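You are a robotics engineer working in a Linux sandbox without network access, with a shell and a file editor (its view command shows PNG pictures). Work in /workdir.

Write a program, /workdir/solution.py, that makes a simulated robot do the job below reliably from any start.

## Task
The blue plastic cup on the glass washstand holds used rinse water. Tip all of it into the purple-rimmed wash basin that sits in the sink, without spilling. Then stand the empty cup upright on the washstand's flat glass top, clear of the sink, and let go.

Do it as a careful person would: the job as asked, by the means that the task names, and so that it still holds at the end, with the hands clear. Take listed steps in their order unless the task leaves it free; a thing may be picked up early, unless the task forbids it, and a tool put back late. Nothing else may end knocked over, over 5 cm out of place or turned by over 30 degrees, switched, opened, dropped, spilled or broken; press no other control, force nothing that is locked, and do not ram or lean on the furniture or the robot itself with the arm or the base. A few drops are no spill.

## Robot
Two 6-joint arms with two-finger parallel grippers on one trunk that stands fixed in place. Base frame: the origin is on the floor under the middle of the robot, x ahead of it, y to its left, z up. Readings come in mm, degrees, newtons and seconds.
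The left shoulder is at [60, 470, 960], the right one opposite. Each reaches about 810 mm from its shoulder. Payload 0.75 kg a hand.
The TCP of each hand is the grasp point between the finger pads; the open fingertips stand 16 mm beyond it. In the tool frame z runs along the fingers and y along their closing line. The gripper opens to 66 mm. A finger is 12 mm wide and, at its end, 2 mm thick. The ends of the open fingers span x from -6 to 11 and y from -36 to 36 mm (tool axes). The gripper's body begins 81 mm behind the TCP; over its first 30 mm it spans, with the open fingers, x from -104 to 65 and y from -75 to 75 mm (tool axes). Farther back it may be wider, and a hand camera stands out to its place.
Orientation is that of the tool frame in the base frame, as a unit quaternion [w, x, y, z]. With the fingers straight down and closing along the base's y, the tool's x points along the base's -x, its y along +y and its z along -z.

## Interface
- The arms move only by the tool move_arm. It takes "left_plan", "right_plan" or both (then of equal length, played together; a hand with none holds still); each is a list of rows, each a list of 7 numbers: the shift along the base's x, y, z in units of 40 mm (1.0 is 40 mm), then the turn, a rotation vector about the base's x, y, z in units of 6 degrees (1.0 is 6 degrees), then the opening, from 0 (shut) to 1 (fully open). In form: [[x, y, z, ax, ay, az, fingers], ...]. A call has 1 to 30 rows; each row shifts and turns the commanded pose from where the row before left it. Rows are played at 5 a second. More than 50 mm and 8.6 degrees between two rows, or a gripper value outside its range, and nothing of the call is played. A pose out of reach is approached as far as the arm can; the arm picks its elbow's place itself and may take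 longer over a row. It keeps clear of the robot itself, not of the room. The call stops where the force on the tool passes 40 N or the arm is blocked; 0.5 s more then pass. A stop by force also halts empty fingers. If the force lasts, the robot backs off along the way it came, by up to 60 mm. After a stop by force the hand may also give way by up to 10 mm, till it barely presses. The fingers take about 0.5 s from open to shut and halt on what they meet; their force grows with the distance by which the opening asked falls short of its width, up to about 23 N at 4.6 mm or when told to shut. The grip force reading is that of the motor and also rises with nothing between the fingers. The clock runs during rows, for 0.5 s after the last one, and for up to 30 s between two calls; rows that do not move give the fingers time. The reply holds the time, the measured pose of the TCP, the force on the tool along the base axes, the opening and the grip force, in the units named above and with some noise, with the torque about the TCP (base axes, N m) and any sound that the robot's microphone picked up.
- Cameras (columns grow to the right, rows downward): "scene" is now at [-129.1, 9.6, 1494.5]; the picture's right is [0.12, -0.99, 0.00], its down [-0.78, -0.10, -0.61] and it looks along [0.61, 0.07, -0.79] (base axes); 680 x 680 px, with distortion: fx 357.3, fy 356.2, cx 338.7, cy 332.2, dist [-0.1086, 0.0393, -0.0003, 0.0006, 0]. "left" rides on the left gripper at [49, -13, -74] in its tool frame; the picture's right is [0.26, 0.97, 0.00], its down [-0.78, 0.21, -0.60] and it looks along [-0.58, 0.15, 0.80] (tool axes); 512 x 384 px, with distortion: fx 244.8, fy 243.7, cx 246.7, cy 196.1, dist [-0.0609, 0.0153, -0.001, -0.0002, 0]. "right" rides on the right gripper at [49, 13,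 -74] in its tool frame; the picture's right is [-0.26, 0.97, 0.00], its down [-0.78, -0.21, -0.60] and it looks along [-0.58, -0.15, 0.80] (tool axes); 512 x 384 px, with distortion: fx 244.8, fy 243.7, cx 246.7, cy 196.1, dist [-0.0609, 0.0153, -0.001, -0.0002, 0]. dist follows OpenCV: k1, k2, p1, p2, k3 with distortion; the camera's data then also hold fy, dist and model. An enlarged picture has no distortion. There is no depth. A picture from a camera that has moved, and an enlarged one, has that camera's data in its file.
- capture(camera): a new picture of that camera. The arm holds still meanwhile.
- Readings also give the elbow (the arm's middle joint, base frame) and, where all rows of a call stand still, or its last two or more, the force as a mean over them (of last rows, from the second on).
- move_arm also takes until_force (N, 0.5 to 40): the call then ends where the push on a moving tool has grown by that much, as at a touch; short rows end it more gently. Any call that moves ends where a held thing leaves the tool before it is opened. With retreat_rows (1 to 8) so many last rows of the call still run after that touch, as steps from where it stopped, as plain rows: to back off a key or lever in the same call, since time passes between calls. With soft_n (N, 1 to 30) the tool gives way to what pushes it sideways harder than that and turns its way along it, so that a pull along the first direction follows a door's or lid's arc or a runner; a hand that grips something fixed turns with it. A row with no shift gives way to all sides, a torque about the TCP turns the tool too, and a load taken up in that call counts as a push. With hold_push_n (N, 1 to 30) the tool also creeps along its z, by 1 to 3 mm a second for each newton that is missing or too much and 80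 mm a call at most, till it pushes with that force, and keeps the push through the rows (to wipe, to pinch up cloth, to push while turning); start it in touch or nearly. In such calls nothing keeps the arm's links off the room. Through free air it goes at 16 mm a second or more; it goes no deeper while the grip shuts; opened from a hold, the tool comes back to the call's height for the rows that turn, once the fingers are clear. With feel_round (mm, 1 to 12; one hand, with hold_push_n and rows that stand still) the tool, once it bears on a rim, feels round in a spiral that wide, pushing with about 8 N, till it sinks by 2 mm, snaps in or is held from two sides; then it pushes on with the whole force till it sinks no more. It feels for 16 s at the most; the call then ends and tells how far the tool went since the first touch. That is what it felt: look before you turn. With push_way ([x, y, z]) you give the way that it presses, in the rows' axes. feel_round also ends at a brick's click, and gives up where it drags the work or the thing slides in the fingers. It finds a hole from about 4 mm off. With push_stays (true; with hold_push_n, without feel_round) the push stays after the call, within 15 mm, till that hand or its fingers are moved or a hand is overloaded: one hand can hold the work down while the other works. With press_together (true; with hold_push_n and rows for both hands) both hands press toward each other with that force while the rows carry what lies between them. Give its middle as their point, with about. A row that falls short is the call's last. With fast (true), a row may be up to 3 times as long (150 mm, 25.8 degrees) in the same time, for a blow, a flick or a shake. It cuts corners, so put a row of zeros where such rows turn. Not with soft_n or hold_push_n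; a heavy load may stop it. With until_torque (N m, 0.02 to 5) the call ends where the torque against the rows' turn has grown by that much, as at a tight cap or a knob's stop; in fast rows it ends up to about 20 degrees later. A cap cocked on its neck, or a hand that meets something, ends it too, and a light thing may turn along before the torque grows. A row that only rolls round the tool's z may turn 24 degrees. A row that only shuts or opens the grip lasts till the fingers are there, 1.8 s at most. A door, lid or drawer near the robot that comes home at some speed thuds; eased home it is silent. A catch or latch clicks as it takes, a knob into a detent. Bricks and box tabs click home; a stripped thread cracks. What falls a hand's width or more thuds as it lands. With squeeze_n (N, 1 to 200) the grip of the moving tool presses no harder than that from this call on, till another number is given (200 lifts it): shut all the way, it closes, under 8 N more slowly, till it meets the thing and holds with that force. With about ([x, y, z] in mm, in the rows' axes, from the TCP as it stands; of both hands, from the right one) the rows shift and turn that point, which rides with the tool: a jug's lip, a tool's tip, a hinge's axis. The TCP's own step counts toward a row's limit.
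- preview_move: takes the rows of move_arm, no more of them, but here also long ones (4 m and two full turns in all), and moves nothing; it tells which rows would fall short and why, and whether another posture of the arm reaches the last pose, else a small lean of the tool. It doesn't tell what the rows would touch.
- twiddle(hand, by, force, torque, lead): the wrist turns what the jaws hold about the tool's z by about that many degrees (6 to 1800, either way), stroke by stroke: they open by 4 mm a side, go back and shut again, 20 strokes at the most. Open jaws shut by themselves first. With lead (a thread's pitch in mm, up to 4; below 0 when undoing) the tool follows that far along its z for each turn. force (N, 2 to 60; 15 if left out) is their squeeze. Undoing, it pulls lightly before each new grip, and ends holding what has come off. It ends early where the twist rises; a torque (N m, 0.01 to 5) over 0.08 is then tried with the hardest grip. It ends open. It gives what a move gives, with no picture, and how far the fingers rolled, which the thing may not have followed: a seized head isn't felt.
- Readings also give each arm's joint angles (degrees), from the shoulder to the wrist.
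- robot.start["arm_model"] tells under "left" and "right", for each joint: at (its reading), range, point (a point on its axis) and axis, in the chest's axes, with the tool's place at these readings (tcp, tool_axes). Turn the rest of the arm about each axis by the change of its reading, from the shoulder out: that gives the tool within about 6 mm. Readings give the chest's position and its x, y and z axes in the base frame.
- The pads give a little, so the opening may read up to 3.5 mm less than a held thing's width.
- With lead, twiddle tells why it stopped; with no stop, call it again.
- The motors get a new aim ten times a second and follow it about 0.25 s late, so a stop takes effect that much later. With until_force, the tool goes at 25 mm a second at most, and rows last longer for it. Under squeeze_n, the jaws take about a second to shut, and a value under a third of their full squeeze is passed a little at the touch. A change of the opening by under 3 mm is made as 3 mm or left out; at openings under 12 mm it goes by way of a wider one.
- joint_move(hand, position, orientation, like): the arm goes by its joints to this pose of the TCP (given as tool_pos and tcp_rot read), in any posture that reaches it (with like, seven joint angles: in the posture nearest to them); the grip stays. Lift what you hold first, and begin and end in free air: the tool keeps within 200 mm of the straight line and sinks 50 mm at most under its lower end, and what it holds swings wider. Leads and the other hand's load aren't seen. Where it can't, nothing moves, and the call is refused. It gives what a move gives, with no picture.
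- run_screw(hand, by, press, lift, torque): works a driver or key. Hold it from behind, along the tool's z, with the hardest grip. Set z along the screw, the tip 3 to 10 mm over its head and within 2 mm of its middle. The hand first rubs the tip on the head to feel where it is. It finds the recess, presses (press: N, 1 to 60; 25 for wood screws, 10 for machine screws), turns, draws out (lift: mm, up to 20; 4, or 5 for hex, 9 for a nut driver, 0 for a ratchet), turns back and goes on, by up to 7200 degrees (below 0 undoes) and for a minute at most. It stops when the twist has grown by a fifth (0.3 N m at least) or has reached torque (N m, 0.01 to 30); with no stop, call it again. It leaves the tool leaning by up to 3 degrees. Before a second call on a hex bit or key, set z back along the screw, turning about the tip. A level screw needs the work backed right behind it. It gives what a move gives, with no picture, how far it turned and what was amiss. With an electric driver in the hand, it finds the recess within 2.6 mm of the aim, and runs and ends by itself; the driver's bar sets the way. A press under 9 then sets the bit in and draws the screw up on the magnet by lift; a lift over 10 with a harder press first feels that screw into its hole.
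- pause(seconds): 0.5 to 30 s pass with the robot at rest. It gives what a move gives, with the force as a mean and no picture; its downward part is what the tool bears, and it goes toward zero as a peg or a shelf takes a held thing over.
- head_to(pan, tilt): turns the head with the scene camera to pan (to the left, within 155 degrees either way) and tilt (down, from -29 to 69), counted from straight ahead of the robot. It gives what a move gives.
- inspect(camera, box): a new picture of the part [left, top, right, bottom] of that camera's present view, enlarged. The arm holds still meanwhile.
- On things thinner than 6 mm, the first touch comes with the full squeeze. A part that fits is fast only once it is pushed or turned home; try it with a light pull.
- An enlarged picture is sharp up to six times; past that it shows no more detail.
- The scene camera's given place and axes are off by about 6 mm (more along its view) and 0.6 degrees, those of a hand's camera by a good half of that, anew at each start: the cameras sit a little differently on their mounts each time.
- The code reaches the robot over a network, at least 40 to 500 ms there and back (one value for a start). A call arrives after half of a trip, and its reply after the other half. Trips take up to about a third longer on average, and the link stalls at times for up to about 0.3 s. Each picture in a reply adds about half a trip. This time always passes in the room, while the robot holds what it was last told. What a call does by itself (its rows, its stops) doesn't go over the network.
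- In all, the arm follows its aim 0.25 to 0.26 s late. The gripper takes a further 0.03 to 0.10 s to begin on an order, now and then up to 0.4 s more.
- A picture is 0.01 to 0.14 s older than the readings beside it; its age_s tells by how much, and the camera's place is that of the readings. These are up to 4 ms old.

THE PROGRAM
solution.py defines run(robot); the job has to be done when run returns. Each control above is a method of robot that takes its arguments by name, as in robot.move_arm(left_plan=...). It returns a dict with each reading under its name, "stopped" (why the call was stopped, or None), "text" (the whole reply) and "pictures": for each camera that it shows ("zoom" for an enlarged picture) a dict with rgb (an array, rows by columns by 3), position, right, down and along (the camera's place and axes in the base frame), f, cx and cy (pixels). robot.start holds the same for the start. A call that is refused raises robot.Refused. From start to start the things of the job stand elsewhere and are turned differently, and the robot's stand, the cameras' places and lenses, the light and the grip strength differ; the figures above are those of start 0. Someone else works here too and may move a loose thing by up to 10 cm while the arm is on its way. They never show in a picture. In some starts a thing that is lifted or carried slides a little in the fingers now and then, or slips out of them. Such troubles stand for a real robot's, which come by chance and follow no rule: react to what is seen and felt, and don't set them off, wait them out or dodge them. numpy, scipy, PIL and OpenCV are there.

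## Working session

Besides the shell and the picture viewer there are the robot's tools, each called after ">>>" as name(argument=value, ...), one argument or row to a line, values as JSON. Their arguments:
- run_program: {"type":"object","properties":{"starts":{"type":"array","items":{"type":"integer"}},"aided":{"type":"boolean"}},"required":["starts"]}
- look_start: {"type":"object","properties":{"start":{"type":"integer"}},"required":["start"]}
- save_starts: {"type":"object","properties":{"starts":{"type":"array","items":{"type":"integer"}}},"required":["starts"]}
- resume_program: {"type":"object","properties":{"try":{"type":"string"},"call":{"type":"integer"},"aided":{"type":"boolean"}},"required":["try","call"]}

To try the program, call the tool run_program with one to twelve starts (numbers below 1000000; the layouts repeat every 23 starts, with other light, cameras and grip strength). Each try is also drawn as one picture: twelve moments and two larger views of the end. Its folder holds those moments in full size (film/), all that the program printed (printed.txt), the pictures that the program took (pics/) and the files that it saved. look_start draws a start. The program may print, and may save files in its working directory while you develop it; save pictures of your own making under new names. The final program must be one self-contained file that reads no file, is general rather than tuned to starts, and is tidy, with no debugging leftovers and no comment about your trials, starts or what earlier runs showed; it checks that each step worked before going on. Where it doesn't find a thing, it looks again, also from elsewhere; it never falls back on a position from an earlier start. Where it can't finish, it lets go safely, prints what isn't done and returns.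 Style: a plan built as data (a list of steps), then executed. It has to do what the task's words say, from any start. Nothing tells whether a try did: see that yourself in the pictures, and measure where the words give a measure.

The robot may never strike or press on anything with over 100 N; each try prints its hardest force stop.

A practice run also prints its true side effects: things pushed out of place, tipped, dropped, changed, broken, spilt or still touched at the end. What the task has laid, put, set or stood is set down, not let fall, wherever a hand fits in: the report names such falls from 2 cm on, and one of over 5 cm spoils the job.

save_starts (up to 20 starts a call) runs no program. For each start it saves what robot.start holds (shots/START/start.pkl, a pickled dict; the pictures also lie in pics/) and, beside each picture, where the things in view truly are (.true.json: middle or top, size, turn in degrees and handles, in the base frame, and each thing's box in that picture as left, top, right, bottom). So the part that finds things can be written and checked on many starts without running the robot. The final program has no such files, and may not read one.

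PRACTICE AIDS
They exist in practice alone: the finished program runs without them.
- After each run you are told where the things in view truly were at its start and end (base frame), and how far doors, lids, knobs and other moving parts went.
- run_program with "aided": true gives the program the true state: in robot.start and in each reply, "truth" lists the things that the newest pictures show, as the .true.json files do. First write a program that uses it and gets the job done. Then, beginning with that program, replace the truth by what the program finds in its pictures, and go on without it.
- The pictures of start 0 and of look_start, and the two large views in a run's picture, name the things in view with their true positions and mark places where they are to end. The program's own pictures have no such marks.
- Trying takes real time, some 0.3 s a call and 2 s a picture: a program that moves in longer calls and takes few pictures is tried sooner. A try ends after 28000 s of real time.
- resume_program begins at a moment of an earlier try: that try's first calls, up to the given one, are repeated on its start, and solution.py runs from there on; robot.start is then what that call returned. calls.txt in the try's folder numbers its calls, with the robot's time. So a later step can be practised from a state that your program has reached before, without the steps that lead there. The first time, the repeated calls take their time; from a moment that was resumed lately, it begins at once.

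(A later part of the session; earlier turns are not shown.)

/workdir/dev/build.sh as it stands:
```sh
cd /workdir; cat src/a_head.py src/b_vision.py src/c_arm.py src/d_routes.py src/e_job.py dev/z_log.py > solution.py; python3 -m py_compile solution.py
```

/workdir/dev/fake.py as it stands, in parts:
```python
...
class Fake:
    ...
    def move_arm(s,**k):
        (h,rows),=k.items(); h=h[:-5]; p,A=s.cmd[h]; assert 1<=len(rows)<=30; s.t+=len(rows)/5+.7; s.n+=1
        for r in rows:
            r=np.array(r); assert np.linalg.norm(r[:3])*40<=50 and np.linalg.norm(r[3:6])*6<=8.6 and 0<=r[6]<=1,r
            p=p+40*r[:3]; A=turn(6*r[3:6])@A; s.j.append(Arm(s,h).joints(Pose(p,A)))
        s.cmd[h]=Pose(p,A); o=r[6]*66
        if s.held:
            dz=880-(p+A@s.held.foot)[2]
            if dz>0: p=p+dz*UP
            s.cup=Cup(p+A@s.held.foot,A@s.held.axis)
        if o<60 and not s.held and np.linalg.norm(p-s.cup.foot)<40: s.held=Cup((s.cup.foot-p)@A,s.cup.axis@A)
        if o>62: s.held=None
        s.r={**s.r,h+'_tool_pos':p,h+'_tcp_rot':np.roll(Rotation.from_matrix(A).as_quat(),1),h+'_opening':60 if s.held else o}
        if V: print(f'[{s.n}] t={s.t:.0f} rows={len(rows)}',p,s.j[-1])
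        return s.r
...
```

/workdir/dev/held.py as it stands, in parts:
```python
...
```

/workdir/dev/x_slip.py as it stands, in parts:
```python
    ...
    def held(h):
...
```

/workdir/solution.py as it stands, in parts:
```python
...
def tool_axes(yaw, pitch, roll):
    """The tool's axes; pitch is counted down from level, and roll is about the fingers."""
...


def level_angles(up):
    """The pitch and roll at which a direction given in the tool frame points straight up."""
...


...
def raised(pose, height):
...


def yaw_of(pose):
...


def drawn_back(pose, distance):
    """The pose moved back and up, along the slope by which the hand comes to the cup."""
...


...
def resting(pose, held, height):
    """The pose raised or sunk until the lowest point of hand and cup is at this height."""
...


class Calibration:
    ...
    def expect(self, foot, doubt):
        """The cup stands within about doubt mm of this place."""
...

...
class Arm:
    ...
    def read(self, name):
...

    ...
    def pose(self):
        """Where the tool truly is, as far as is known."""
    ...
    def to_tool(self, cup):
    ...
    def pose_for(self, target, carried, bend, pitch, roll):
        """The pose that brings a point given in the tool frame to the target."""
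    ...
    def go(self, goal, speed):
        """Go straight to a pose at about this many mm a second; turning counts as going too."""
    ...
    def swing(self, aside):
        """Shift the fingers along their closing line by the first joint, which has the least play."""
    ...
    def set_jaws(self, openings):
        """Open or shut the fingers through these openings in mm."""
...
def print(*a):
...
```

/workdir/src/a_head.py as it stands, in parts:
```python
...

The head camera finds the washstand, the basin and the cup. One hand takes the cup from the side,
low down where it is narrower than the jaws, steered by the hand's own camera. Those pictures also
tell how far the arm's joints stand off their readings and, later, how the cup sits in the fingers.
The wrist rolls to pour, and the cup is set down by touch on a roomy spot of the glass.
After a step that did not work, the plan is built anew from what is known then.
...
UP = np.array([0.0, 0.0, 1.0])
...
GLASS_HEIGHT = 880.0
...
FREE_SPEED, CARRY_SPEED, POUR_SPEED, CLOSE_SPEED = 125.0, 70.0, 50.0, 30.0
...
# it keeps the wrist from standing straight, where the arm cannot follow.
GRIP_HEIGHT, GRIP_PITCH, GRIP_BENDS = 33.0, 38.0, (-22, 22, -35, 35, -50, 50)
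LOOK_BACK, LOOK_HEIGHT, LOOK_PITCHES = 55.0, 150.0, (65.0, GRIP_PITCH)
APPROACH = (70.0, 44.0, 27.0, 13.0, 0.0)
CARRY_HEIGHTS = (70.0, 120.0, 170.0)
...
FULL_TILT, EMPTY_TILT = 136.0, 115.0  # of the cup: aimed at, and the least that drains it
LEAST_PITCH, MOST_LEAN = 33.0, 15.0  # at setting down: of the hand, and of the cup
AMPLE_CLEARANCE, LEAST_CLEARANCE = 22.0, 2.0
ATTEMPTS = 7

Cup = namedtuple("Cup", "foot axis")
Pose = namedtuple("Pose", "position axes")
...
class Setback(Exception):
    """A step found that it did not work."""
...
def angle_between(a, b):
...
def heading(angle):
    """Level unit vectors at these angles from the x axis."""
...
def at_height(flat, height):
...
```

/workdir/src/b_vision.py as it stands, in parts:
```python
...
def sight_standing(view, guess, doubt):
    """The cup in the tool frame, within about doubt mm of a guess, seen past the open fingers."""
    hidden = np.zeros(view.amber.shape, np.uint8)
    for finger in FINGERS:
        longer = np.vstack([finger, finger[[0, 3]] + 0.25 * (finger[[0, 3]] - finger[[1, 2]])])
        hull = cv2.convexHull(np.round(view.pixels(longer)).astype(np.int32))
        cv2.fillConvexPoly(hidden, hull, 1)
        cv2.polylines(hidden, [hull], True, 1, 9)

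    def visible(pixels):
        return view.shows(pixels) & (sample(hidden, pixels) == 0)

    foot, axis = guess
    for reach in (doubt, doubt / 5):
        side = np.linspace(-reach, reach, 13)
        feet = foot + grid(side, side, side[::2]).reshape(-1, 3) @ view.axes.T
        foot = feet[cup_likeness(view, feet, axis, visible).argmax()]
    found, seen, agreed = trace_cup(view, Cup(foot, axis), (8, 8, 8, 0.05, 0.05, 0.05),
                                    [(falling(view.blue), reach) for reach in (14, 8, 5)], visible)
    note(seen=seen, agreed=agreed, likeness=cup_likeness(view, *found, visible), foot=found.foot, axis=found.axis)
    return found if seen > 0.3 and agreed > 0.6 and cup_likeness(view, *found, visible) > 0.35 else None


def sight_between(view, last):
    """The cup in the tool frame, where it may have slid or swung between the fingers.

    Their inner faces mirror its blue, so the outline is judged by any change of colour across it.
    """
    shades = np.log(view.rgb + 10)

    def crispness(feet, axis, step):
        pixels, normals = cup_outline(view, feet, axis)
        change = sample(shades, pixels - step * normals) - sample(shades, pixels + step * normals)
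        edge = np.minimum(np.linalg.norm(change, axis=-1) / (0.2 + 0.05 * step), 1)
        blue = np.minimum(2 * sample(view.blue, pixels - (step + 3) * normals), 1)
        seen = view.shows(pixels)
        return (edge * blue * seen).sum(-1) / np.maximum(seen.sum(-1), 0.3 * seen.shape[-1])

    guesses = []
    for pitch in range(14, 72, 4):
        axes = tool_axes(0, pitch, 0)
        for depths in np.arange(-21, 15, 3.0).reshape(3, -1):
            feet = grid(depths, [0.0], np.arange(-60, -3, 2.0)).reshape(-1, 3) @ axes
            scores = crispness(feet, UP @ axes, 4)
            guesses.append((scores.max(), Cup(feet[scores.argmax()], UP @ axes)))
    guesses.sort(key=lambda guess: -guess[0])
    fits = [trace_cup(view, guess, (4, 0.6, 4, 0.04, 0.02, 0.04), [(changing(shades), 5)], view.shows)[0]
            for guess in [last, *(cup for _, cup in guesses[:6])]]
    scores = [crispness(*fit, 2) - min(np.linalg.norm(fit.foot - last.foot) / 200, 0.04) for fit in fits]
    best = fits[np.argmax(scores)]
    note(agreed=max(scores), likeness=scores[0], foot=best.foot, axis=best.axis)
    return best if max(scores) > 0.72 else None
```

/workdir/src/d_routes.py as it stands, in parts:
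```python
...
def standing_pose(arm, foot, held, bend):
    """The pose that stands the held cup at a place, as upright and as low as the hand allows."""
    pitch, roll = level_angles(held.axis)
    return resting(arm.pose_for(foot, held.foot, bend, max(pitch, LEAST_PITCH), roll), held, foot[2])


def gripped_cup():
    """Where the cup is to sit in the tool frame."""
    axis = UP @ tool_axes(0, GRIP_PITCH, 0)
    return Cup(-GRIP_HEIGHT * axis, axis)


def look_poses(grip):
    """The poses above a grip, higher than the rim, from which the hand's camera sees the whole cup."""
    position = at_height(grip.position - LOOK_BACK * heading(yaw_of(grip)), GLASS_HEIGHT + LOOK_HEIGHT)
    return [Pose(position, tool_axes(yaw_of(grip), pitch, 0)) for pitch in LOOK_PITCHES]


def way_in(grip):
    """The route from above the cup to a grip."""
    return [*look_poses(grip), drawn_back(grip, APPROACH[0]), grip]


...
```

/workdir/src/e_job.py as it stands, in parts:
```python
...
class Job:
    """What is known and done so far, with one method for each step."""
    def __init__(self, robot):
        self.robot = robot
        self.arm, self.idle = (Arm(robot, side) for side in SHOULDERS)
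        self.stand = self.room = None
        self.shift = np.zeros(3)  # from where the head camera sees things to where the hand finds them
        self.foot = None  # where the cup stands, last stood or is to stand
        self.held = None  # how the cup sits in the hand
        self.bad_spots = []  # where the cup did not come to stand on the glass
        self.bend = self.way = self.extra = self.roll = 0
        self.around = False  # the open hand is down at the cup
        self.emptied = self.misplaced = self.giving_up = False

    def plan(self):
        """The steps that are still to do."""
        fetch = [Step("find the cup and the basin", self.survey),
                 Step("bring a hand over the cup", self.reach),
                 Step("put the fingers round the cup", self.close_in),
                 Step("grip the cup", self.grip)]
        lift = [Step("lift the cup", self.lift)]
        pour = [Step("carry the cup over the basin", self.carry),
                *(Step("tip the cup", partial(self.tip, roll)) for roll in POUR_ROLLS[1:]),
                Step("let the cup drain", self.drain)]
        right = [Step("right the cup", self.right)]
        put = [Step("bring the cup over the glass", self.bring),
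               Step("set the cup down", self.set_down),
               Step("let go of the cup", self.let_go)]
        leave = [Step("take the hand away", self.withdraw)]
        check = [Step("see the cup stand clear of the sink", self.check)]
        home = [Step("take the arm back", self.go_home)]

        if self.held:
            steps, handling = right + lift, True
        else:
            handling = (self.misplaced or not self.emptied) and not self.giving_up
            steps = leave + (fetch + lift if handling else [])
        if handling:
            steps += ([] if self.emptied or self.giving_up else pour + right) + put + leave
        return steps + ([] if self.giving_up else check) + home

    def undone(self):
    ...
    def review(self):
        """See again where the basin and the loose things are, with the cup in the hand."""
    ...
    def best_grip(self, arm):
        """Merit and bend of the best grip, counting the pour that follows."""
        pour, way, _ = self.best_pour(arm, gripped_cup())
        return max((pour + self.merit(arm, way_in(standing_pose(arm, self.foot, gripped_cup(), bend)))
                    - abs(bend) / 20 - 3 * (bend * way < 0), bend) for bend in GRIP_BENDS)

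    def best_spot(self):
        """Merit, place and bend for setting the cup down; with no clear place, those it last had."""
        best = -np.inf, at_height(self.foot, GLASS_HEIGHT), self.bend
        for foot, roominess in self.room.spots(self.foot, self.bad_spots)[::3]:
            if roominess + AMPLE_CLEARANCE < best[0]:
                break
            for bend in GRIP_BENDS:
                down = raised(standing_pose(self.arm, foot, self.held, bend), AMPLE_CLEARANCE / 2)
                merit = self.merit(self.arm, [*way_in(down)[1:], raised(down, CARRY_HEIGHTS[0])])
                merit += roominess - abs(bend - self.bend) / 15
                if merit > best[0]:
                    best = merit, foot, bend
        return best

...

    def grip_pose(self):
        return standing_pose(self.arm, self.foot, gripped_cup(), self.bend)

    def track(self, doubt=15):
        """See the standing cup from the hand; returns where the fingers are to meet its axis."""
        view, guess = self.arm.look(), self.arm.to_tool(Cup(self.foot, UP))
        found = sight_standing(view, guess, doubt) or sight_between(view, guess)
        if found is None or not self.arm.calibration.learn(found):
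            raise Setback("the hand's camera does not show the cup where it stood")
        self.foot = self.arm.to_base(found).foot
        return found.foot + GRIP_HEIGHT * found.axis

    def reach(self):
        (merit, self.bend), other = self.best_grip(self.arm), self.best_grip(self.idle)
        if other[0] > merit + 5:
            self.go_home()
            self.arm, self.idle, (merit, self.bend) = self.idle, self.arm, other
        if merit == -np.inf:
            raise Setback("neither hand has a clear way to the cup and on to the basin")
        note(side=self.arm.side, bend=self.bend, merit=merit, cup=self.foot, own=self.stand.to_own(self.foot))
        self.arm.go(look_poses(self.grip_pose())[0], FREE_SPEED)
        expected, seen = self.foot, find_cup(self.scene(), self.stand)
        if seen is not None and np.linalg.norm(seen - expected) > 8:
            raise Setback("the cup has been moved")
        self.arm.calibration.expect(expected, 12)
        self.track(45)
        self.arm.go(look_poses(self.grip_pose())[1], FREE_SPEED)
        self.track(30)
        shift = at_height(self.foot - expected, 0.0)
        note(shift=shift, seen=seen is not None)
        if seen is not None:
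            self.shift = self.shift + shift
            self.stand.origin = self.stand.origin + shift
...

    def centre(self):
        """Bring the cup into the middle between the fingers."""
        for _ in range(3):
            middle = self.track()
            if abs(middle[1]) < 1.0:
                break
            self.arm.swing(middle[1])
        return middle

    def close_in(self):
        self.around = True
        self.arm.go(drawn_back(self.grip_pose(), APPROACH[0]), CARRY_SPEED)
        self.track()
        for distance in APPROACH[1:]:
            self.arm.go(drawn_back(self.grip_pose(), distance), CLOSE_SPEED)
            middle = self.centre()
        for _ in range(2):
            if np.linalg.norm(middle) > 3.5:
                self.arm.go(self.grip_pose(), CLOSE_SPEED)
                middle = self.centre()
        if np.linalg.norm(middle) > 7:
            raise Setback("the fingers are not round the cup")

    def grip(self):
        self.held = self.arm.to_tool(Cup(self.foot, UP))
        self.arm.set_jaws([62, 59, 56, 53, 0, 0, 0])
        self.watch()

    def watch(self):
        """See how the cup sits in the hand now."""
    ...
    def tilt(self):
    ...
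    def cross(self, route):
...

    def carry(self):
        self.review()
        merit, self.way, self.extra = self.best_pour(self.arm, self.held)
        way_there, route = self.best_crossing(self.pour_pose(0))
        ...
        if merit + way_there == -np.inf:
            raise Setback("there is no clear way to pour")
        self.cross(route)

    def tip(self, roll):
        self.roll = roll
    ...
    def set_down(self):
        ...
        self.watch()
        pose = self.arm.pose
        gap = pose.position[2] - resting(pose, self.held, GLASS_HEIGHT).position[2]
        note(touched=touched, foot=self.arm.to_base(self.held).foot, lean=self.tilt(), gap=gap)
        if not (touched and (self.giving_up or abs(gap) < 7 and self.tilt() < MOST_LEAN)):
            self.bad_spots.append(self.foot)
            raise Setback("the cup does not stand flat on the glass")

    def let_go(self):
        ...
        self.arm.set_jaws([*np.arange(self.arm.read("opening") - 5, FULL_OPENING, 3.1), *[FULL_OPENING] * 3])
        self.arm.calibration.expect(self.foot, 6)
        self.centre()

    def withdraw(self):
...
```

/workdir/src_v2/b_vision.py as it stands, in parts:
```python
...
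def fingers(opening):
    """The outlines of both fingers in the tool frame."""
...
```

View /workdir/out/a.png

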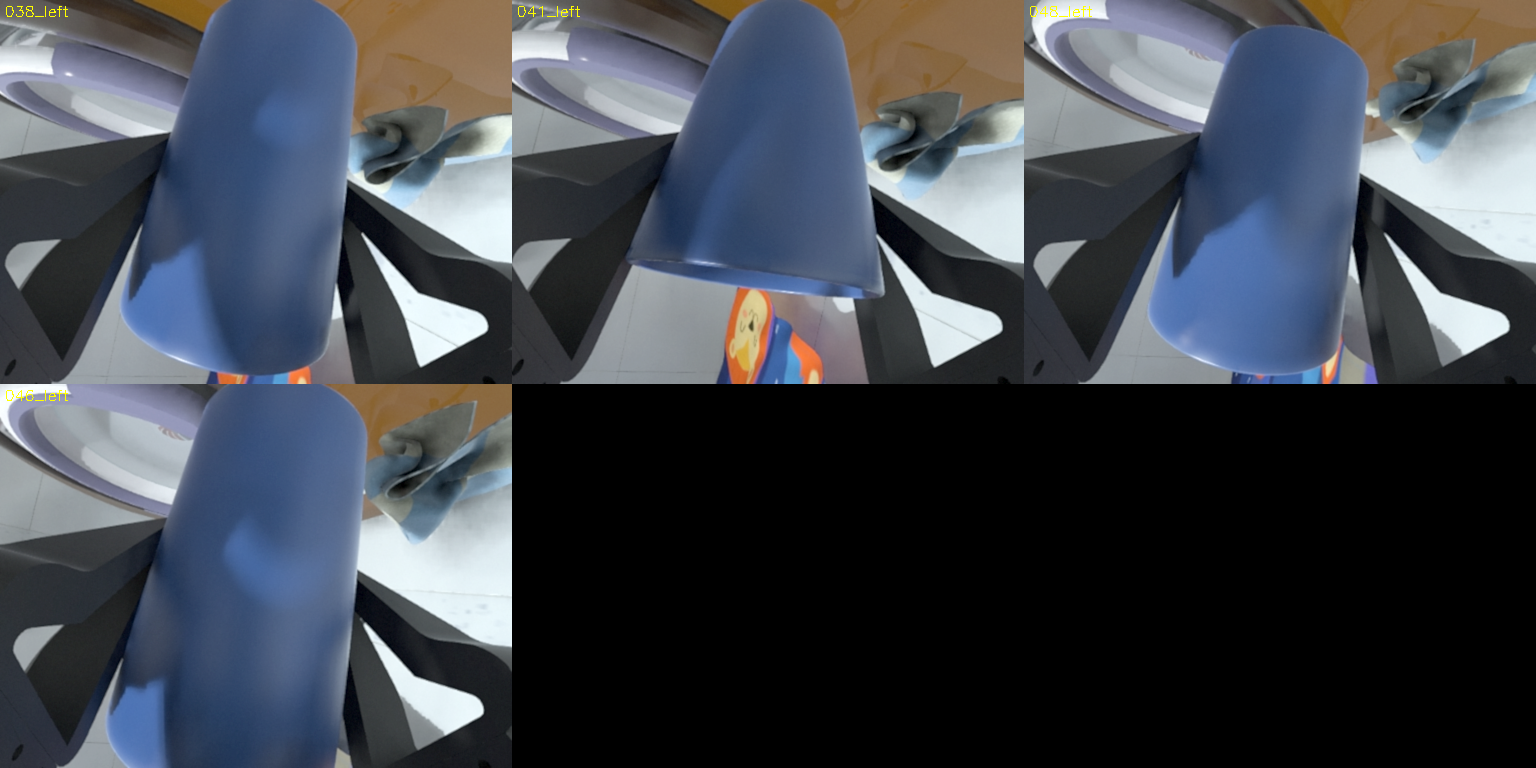

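```bash
cd /workdir && cat > dev/sub.py <<'EOF'
def sub(p, *pairs):
    s = open(p).read()
    for a, b in pairs:
        assert s.count(a) == 1, (p, a, s.count(a))
        s = s.replace(a, b)
    open(p, 'w').write(s)
EOF
python3 - <<'EOF'
import sys; sys.path.insert(0, 'dev')
from sub import sub
sub('src/a_head.py',
('''The head camera finds the washstand, the basin and the cup. One hand takes the cup from the side,
low down where it is narrower than the jaws, steered by the hand's own camera. Those pictures also
tell how far the arm's joints stand off their readings and, later, how the cup sits in the fingers.
''', '''The head camera finds the washstand, the basin and the cup. Steered by its own camera, one hand
comes round the cup low down, where it is narrower than the jaws, and grips it above its centre of
mass. The hand's pictures also tell how far the arm's joints stand off their readings and, later,
how the cup sits in the fingers.
'''),
('GRIP_HEIGHT, GRIP_PITCH, GRIP_BENDS = 33.0, 38.0, (-22, 22, -35, 35, -50, 50)\n',
 'ENTRY_HEIGHT, GRIP_HEIGHT, GRIP_AHEAD = 31.0, 50.0, 3.0  # of the TCP on the cup, and of the cup\'s axis\n'
 'GRIP_PITCH, GRIP_BENDS = 38.0, (-22, 22, -35, 35, -50, 50)\n'),
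("LEAST_PITCH, MOST_LEAN = 33.0, 15.0  # at setting down: of the hand, and of the cup\n",
 "MOST_SLIDE, MOST_SWING = 13.0, 13.0  # in the fingers; beyond these the cup is taken anew to pour\n"),
('APPROACH = (70.0, 44.0, 27.0, 13.0, 0.0)', 'APPROACH = (70.0, 44.0, 27.0, 13.0)'),
('ATTEMPTS = 7', 'ATTEMPTS, REGRIPS = 10, 4'))
sub('src/b_vision.py',
('for pitch in range(14, 72, 4):', 'for pitch in range(14, 80, 4):'),
('np.arange(-60, -3, 2.0)', 'np.arange(-76, -9, 2.0)'))
sub('src/d_routes.py',
('''    """The pose that stands the held cup at a place, as upright and as low as the hand allows."""
    pitch, roll = level_angles(held.axis)
    return resting(arm.pose_for(foot, held.foot, bend, max(pitch, LEAST_PITCH), roll), held, foot[2])
''', '''    """The pose that has the held cup upright at a place, as low as the hand allows."""
    return resting(arm.pose_for(foot, held.foot, bend, *level_angles(held.axis)), held, foot[2])
'''),
('''def gripped_cup():
    """Where the cup is to sit in the tool frame."""
    axis = UP @ tool_axes(0, GRIP_PITCH, 0)
    return Cup(-GRIP_HEIGHT * axis, axis)
''', '''def gripped_cup(height=GRIP_HEIGHT):
    """Where the cup sits in the tool frame with the fingers round it at this height."""
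    axes = tool_axes(0, GRIP_PITCH, 0)
    return Cup((GRIP_AHEAD, 0, -height) @ axes, UP @ axes)
'''),
('''def look_poses(grip):
    """The poses above a grip, higher than the rim, from which the hand's camera sees the whole cup."""
    position = at_height(grip.position - LOOK_BACK * heading(yaw_of(grip)), GLASS_HEIGHT + LOOK_HEIGHT)
    return [Pose(position, tool_axes(yaw_of(grip), pitch, 0)) for pitch in LOOK_PITCHES]


def way_in(grip):
    """The route from above the cup to a grip."""
    return [*look_poses(grip), drawn_back(grip, APPROACH[0]), grip]
''', '''def way_in(arm, foot, bend):
    """The route to round the standing cup. From its first two poses the hand sees the whole cup."""
    entry = standing_pose(arm, foot, gripped_cup(ENTRY_HEIGHT), bend)
    above = at_height(entry.position - LOOK_BACK * heading(yaw_of(entry)), GLASS_HEIGHT + LOOK_HEIGHT)
    return [*(Pose(above, tool_axes(yaw_of(entry), pitch, 0)) for pitch in LOOK_PITCHES),
            drawn_back(entry, APPROACH[0]), entry]
'''))
sub('src/e_job.py',
('''        self.bend = self.way = self.extra = self.roll = 0
        self.around = False  # the open hand is down at the cup
        self.emptied = self.misplaced = self.giving_up = False
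''', '''        self.bend = self.way = self.extra = self.roll = self.regrips = 0
        self.around = False  # the open hand is down at the cup
        self.emptied = self.slipped = self.misplaced = self.giving_up = False
'''),
('''        if self.held:
            steps, handling = right + lift, True
        else:
            handling = (self.misplaced or not self.emptied) and not self.giving_up
            steps = leave + (fetch + lift if handling else [])
        if handling:
            steps += ([] if self.emptied or self.giving_up else pour + right) + put + leave
        return steps + ([] if self.giving_up else check) + home
''', '''        to_pour = not self.emptied and not self.giving_up
        if self.held and to_pour and not self.slipped:
            return right + lift + pour + right + put + leave + check + home
        steps = (right + lift + put if self.held else []) + leave
        if to_pour:
            steps += fetch + lift + pour + right + put + leave
        elif self.misplaced and not self.held and not self.giving_up:
            steps += fetch + lift + put + leave
        return steps + ([] if self.giving_up else check) + home
'''),
('way_in(standing_pose(arm, self.foot, gripped_cup(), bend))', 'way_in(arm, self.foot, bend)'),
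('[*way_in(down)[1:], raised(down, CARRY_HEIGHTS[0])]', '[*way_in(self.arm, foot, bend)[1:], down, raised(down, CARRY_HEIGHTS[0])]'),
('''    def grip_pose(self):
        return standing_pose(self.arm, self.foot, gripped_cup(), self.bend)

    def track(self, doubt=15):
        """See the standing cup from the hand; returns where the fingers are to meet its axis."""
''', '''    def way_in(self):
        return way_in(self.arm, self.foot, self.bend)

    def track(self, doubt=15):
        """See the standing cup from the hand; returns it in the tool frame."""
'''),
('''        return found.foot + GRIP_HEIGHT * found.axis
''', '''        return found
'''),
('self.arm.go(look_poses(self.grip_pose())[0], FREE_SPEED)', 'self.arm.go(self.way_in()[0], FREE_SPEED)'),
('self.arm.go(look_poses(self.grip_pose())[1], FREE_SPEED)', 'self.arm.go(self.way_in()[1], FREE_SPEED)'),
('''    def centre(self):
        """Bring the cup into the middle between the fingers."""
        for _ in range(3):
            middle = self.track()
            if abs(middle[1]) < 1.0:
                break
            self.arm.swing(middle[1])
        return middle

    def close_in(self):
        self.around = True
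        self.arm.go(drawn_back(self.grip_pose(), APPROACH[0]), CARRY_SPEED)
        self.track()
        for distance in APPROACH[1:]:
            self.arm.go(drawn_back(self.grip_pose(), distance), CLOSE_SPEED)
            middle = self.centre()
        for _ in range(2):
            if np.linalg.norm(middle) > 3.5:
                self.arm.go(self.grip_pose(), CLOSE_SPEED)
                middle = self.centre()
        if np.linalg.norm(middle) > 7:
            raise Setback("the fingers are not round the cup")

    def grip(self):
        self.held = self.arm.to_tool(Cup(self.foot, UP))
        self.arm.set_jaws([62, 59, 56, 53, 0, 0, 0])
        self.watch()
''', '''    def centre(self, height):
        """Bring the cup, at this height on it, into the middle between the fingers."""
        for _ in range(3):
            foot, axis = self.track()
            aside = (foot + height * axis)[1]
            if abs(aside) < 1.0:
                break
            self.arm.swing(aside)
        return foot

    def close_in(self):
        self.around = True
        self.arm.go(self.way_in()[2], CARRY_SPEED)
        self.track()
        for distance in APPROACH[1:]:
            self.arm.go(drawn_back(self.way_in()[3], distance), CLOSE_SPEED)
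            self.centre(ENTRY_HEIGHT)
        self.encircle(ENTRY_HEIGHT)

    def encircle(self, height):
        """Bring the open fingers to this height on the cup."""
        for tolerance in (3.0, 3.5, 6.0):
            self.arm.go(standing_pose(self.arm, self.foot, gripped_cup(height), self.bend), CLOSE_SPEED)
            if np.linalg.norm(self.centre(height) - gripped_cup(height).foot) < tolerance:
                return
        raise Setback("the fingers are not round the cup")

    def grip(self):
        self.encircle(GRIP_HEIGHT)
        self.held, self.slipped = self.arm.to_tool(Cup(self.foot, UP)), False
        self.arm.set_jaws([62, 59, 56, 53, 0, 0, 0])
        self.watch()
'''),
('''    def carry(self):
        self.review()
''', '''    def check_grip(self):
        """A cup that has slipped far would pour over a finger."""
        wanted = gripped_cup()
        if self.regrips < REGRIPS and (np.linalg.norm(self.held.foot - wanted.foot) > MOST_SLIDE
                                       or angle_between(self.held.axis, wanted.axis) > MOST_SWING):
            self.slipped, self.regrips = True, self.regrips + 1
            raise Setback("the cup has slipped in the fingers and is to be taken anew")

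    def carry(self):
        self.check_grip()
        self.review()
'''),
('''            raise Setback("there is no clear way to pour")
        self.cross(route)
''', '''            raise Setback("there is no clear way to pour")
        self.cross(route)
        self.check_grip()
'''),
('self.tilt() < MOST_LEAN', 'self.tilt() < 10'),
('''        self.arm.calibration.expect(self.foot, 6)
        self.centre()
''', '''        pose = self.arm.pose
        self.arm.go(raised(pose, min(GLASS_HEIGHT + (ENTRY_HEIGHT + GRIP_HEIGHT) / 2 - pose.position[2], 0)), CLOSE_SPEED)
        self.arm.calibration.expect(self.foot, 6)
        self.centre(ENTRY_HEIGHT)
        self.encircle(ENTRY_HEIGHT)
'''))
s = open('dev/fake.py').read()
s = s.replace("np.linalg.norm(p-s.cup.foot)<40", "np.linalg.norm(p-s.cup.foot)<60")
open('dev/fake.py', 'w').write(s)
EOF
cat > dev/z_slack.py <<'EOF'


_lift = Job.lift
_count = [0]
def _slack(self):
    if not self.emptied and not self.slipped and _count[0] < 2:
        _count[0] += 1
        self.arm.go(raised(self.arm.pose, 26), CARRY_SPEED)
        try: self.arm.set_jaws([66, 66, 0, 0, 0, 0])
        except Setback as e: print('slack', e); self.arm.jaws = 0
    _lift(self)
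Job.lift = _slack
EOF
sh dev/build.sh && for i in 0 7 5; do python3 dev/fake.py $i $i | tail -2 | cut -c1-250; done; cat dev/z_slack.py >> solution.py
```

```text
Done: the water is in the basin, and the empty cup stands on the glass.
0 t 108 calls 37 cup [293.2 261.1 880. ] joints [ -40.8  -48.    80.9 -134.6   17.1  -34.5] [  4.7  23.8 160.6   1.6 116.1 135.8] step [ 3.6  5.5  6.2 10.2  7.  10.7]
Done: the water is in the basin, and the empty cup stands on the glass.
7 t 106 calls 37 cup [381.1 -22.5 880.1] joints [ 18.3 -11.4  61.  -83.2  10.2 -83.2] [ 63.4  33.3 137.8 142.9 107.8  96.9] step [ 4.6  2.9  4.9 22.4  7.2 25.1]
Done: the water is in the basin, and the empty cup stands on the glass.
5 t 107 calls 38 cup [330.5 220.2 880. ] joints [ -59.7  -34.6   81.1 -122.     9.8 -136. ] [-10.5  33.5 151.9 120.6 106.3 134.6] step [ 3.6  4.1  5.5 21.1  7.1 23.4]
```

>>> run_program(
  starts=[113,123,124,145],
)

```text
start 113: the program ran to its end; ended at 221 s after 133 calls; force stops 0; side effects: none; picture: runs/022_start113/film.png
truly, at the start (base frame, mm): plastic cup middle [363.0, 323.0, 930.0], turned 16.0 degrees; purple-rimmed wash basin middle [486.0, 107.0, 846.0], turned -42.0 degrees; amber glass washstand middle [512.0, 113.0, 490.0], turned -45.0 degrees; wiping rag middle [507.0, 383.0, 896.0], its own corners [[447.0, 468.0, 881.0], [431.0, 391.0, 890.0], [551.0, 327.0, 887.0], [537.0, 367.0, 883.0]], 38% lying open; animal print curtain middle [590.0, 324.0, 1465.0], its own corners [[341.0, 540.0, 1137.0], [836.0, 89.0, 1131.0], [849.0, 62.0, 1800.0], [356.0, 554.0, 1800.0]], 5% lying open; mixer lever middle [711.0, 174.0, 998.0], turned to -0.0 degrees (shut 0.0, open 28.0); mixer collar middle [715.0, 184.0, 979.0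], turned to 50.2 degrees (shut -60.0, open 60.0)
truly, at the end (base frame, mm): plastic cup middle [361.0, 344.0, 930.0], turned 17.0 degrees; purple-rimmed wash basin middle [486.0, 107.0, 846.0], turned -42.0 degrees; amber glass washstand middle [512.0, 113.0, 490.0], turned -45.0 degrees; wiping rag middle [507.0, 383.0, 896.0], its own corners [[447.0, 468.0, 881.0], [431.0, 391.0, 890.0], [551.0, 327.0, 887.0], [537.0, 367.0, 883.0]], 38% lying open; animal print curtain middle [590.0, 324.0, 1465.0], its own corners [[341.0, 540.0, 1137.0], [836.0, 89.0, 1131.0], [849.0, 62.0, 1800.0], [356.0, 554.0, 1800.0]], 5% lying open; mixer lever middle [711.0, 174.0, 998.0], turned to -0.0 degrees (shut 0.0, open 28.0)
truly, parts that move: mixer lever turns from 0 (shut) to 28 (open) degrees: -0 at the start, -0 to -0 on the way, -0 at the end; mixer collar turns from -60 (shut) to 60 (open) degrees: 50.2 at the start, 50.2 to 50.2 on the way, 50.2 at the end; low wall tap lever turns from 0 (shut) to 80 (open) degrees: 0 at the start, 0 to 0 on the way, 0 at the end
Could not carry the cup over the basin: the cup has slipped in the fingers and is to be taken anew.
Done: the water is in the basin, and the empty cup stands on the glass.

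start 123: the program ran to its end; ended at 324 s after 195 calls; force stops 0; side effects: none; picture: runs/022_start123/film.png
truly, at the start (base frame, mm): plastic cup middle [354.0, 334.0, 930.0], turned 69.0 degrees; purple-rimmed wash basin middle [486.0, 107.0, 846.0], turned -42.0 degrees; amber glass washstand middle [512.0, 113.0, 490.0], turned -45.0 degrees; wiping rag middle [507.0, 383.0, 896.0], its own corners [[447.0, 468.0, 881.0], [431.0, 391.0, 890.0], [551.0, 327.0, 887.0], [537.0, 367.0, 883.0]], 38% lying open; animal print curtain middle [590.0, 324.0, 1465.0], its own corners [[341.0, 540.0, 1137.0], [836.0, 89.0, 1131.0], [849.0, 62.0, 1800.0], [356.0, 554.0, 1800.0]], 5% lying open
truly, at the end (base frame, mm): plastic cup middle [361.0, 334.0, 930.0], turned 67.0 degrees; purple-rimmed wash basin middle [486.0, 107.0, 846.0], turned -42.0 degrees; amber glass washstand middle [512.0, 113.0, 490.0], turned -45.0 degrees; wiping rag middle [507.0, 383.0, 896.0], its own corners [[447.0, 468.0, 881.0], [431.0, 391.0, 890.0], [551.0, 327.0, 887.0], [537.0, 367.0, 883.0]], 38% lying open; animal print curtain middle [590.0, 324.0, 1465.0], its own corners [[341.0, 540.0, 1137.0], [836.0, 89.0, 1131.0], [849.0, 62.0, 1800.0], [356.0, 554.0, 1800.0]], 5% lying open
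truly, parts that move: low wall tap lever turns from 0 (shut) to 80 (open) degrees: 0 at the start, 0 to 0 on the way, 0 at the end; mixer collar turns from -60 (shut) to 60 (open) degrees: 50.2 at the start, 50.2 to 50.2 on the way, 50.2 at the end; mixer lever turns from 0 (shut) to 28 (open) degrees: -0 at the start, -0 to -0 on the way, -0 at the end
Could not carry the cup over the basin: the cup has slipped in the fingers and is to be taken anew.
Could not carry the cup over the basin: the cup has slipped in the fingers and is to be taken anew.
Done: the water is in the basin, and the empty cup stands on the glass.

start 124: the program ran to its end; ended at 272 s after 183 calls; force stops 0; side effects: none; picture: runs/022_start124/film.png
truly, at the start (base frame, mm): plastic cup middle [337.0, 326.0, 930.0], turned 41.0 degrees; purple-rimmed wash basin middle [486.0, 107.0, 846.0], turned -42.0 degrees; amber glass washstand middle [512.0, 113.0, 490.0], turned -45.0 degrees; wiping rag middle [507.0, 383.0, 896.0], its own corners [[447.0, 468.0, 881.0], [431.0, 391.0, 890.0], [551.0, 327.0, 887.0], [537.0, 367.0, 883.0]], 38% lying open; animal print curtain middle [590.0, 324.0, 1465.0], its own corners [[341.0, 540.0, 1137.0], [836.0, 89.0, 1131.0], [849.0, 62.0, 1800.0], [356.0, 554.0, 1800.0]], 5% lying open
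truly, at the end (base frame, mm): plastic cup middle [366.0, 353.0, 930.0], turned 47.0 degrees; purple-rimmed wash basin middle [486.0, 107.0, 846.0], turned -42.0 degrees; amber glass washstand middle [512.0, 113.0, 490.0], turned -45.0 degrees; wiping rag middle [507.0, 383.0, 896.0], its own corners [[447.0, 468.0, 881.0], [431.0, 391.0, 890.0], [551.0, 327.0, 887.0], [537.0, 367.0, 883.0]], 38% lying open; animal print curtain middle [590.0, 324.0, 1465.0], its own corners [[341.0, 540.0, 1137.0], [836.0, 89.0, 1131.0], [849.0, 62.0, 1800.0], [356.0, 554.0, 1800.0]], 5% lying open
truly, parts that move: low wall tap lever turns from 0 (shut) to 80 (open) degrees: 0 at the start, 0 to 0 on the way, 0 at the end; mixer collar turns from -60 (shut) to 60 (open) degrees: 50.2 at the start, 50.2 to 50.2 on the way, 50.2 at the end; mixer lever turns from 0 (shut) to 28 (open) degrees: -0 at the start, -0 to -0 on the way, -0 at the end
Could not carry the cup over the basin: the cup has slipped in the fingers and is to be taken anew.
Could not carry the cup over the basin: the cup has slipped in the fingers and is to be taken anew.
Done: the water is in the basin, and the empty cup stands on the glass.

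start 145: the program ran to its end; ended at 127 s after 68 calls; force stops 0; side effects: none; picture: runs/022_start145/film.png
truly, at the start (base frame, mm): plastic cup middle [481.0, -4.0, 930.0], turned 99.0 degrees; purple-rimmed wash basin middle [420.0, -268.0, 846.0], turned -87.0 degrees; amber glass washstand middle [442.0, -283.0, 490.0], turned -90.0 degrees; mixer lever middle [626.0, -380.0, 998.0], turned to -0.0 degrees (shut 0.0, open 28.0); mixer collar middle [636.0, -375.0, 979.0], turned to 50.2 degrees (shut -60.0, open 60.0)
truly, at the end (base frame, mm): plastic cup middle [492.0, -13.0, 930.0], turned 92.0 degrees; purple-rimmed wash basin middle [420.0, -268.0, 846.0], turned -87.0 degrees; amber glass washstand middle [442.0, -283.0, 490.0], turned -90.0 degrees; mixer lever middle [626.0, -380.0, 998.0], turned to -0.0 degrees (shut 0.0, open 28.0); mixer collar middle [636.0, -375.0, 979.0], turned to 50.2 degrees (shut -60.0, open 60.0)
truly, parts that move: mixer lever turns from 0 (shut) to 28 (open) degrees: -0 at the start, -0 to -0 on the way, -0 at the end; mixer collar turns from -60 (shut) to 60 (open) degrees: 50.2 at the start, 50.2 to 50.2 on the way, 50.2 at the end; low wall tap lever turns from 0 (shut) to 80 (open) degrees: 0 at the start, 0 to 0 on the way, 0 at the end
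Done: the water is in the basin, and the empty cup stands on the glass.
```

```bash
cd /workdir && sh dev/build.sh && wc -l src/*.py && ls runs | tail -10 && python3 dev/held.py 022_start113 022_start123 022_start124 022_start145
```

```text
  112 src/a_head.py
  318 src/b_vision.py
  254 src/c_arm.py
   84 src/d_routes.py
  362 src/e_job.py
 1130 total
016_start113
017_start113
018_start113
019_start113
020_start113
021_start113
022_start113
022_start123
022_start124
022_start145
022_start113 [21] tilt 0: p38 h52 d4 o63 | [25] tilt 0: p38 h66 d3 o65 | [43] tilt 0: p35 h65 d4 o65 | [79] tilt 0: p38 h50 d3 o63 | [83] tilt 0: p39 h63 d3 o65 | [104] tilt 0: p42 h57 d4 o64
022_start123 [25] tilt 0: p38 h51 d4 o63 | [29] tilt 0: p38 h64 d4 o65 | [81] tilt 0: p38 h50 d5 o63 | [85] tilt 0: p37 h64 d5 o65 | [147] tilt 0: p38 h49 d3 o63 | [162] tilt 117: p39 h45 d4 o62 | [170] tilt 0: p35 h35 d5 o60
022_start124 [21] tilt 0: p38 h49 d3 o63 | [25] tilt 0: p40 h66 d2 o66 | [77] tilt 0: p38 h50 d4 o63 | [81] tilt 0: p38 h65 d3 o66 | [130] tilt 0: p38 h49 d3 o63
022_start145 [19] tilt 0: p38 h51 d2 o64 | [23] tilt 0: p38 h59 d1 o65 | [47] tilt 0: p38 h57 d-3 o63
```

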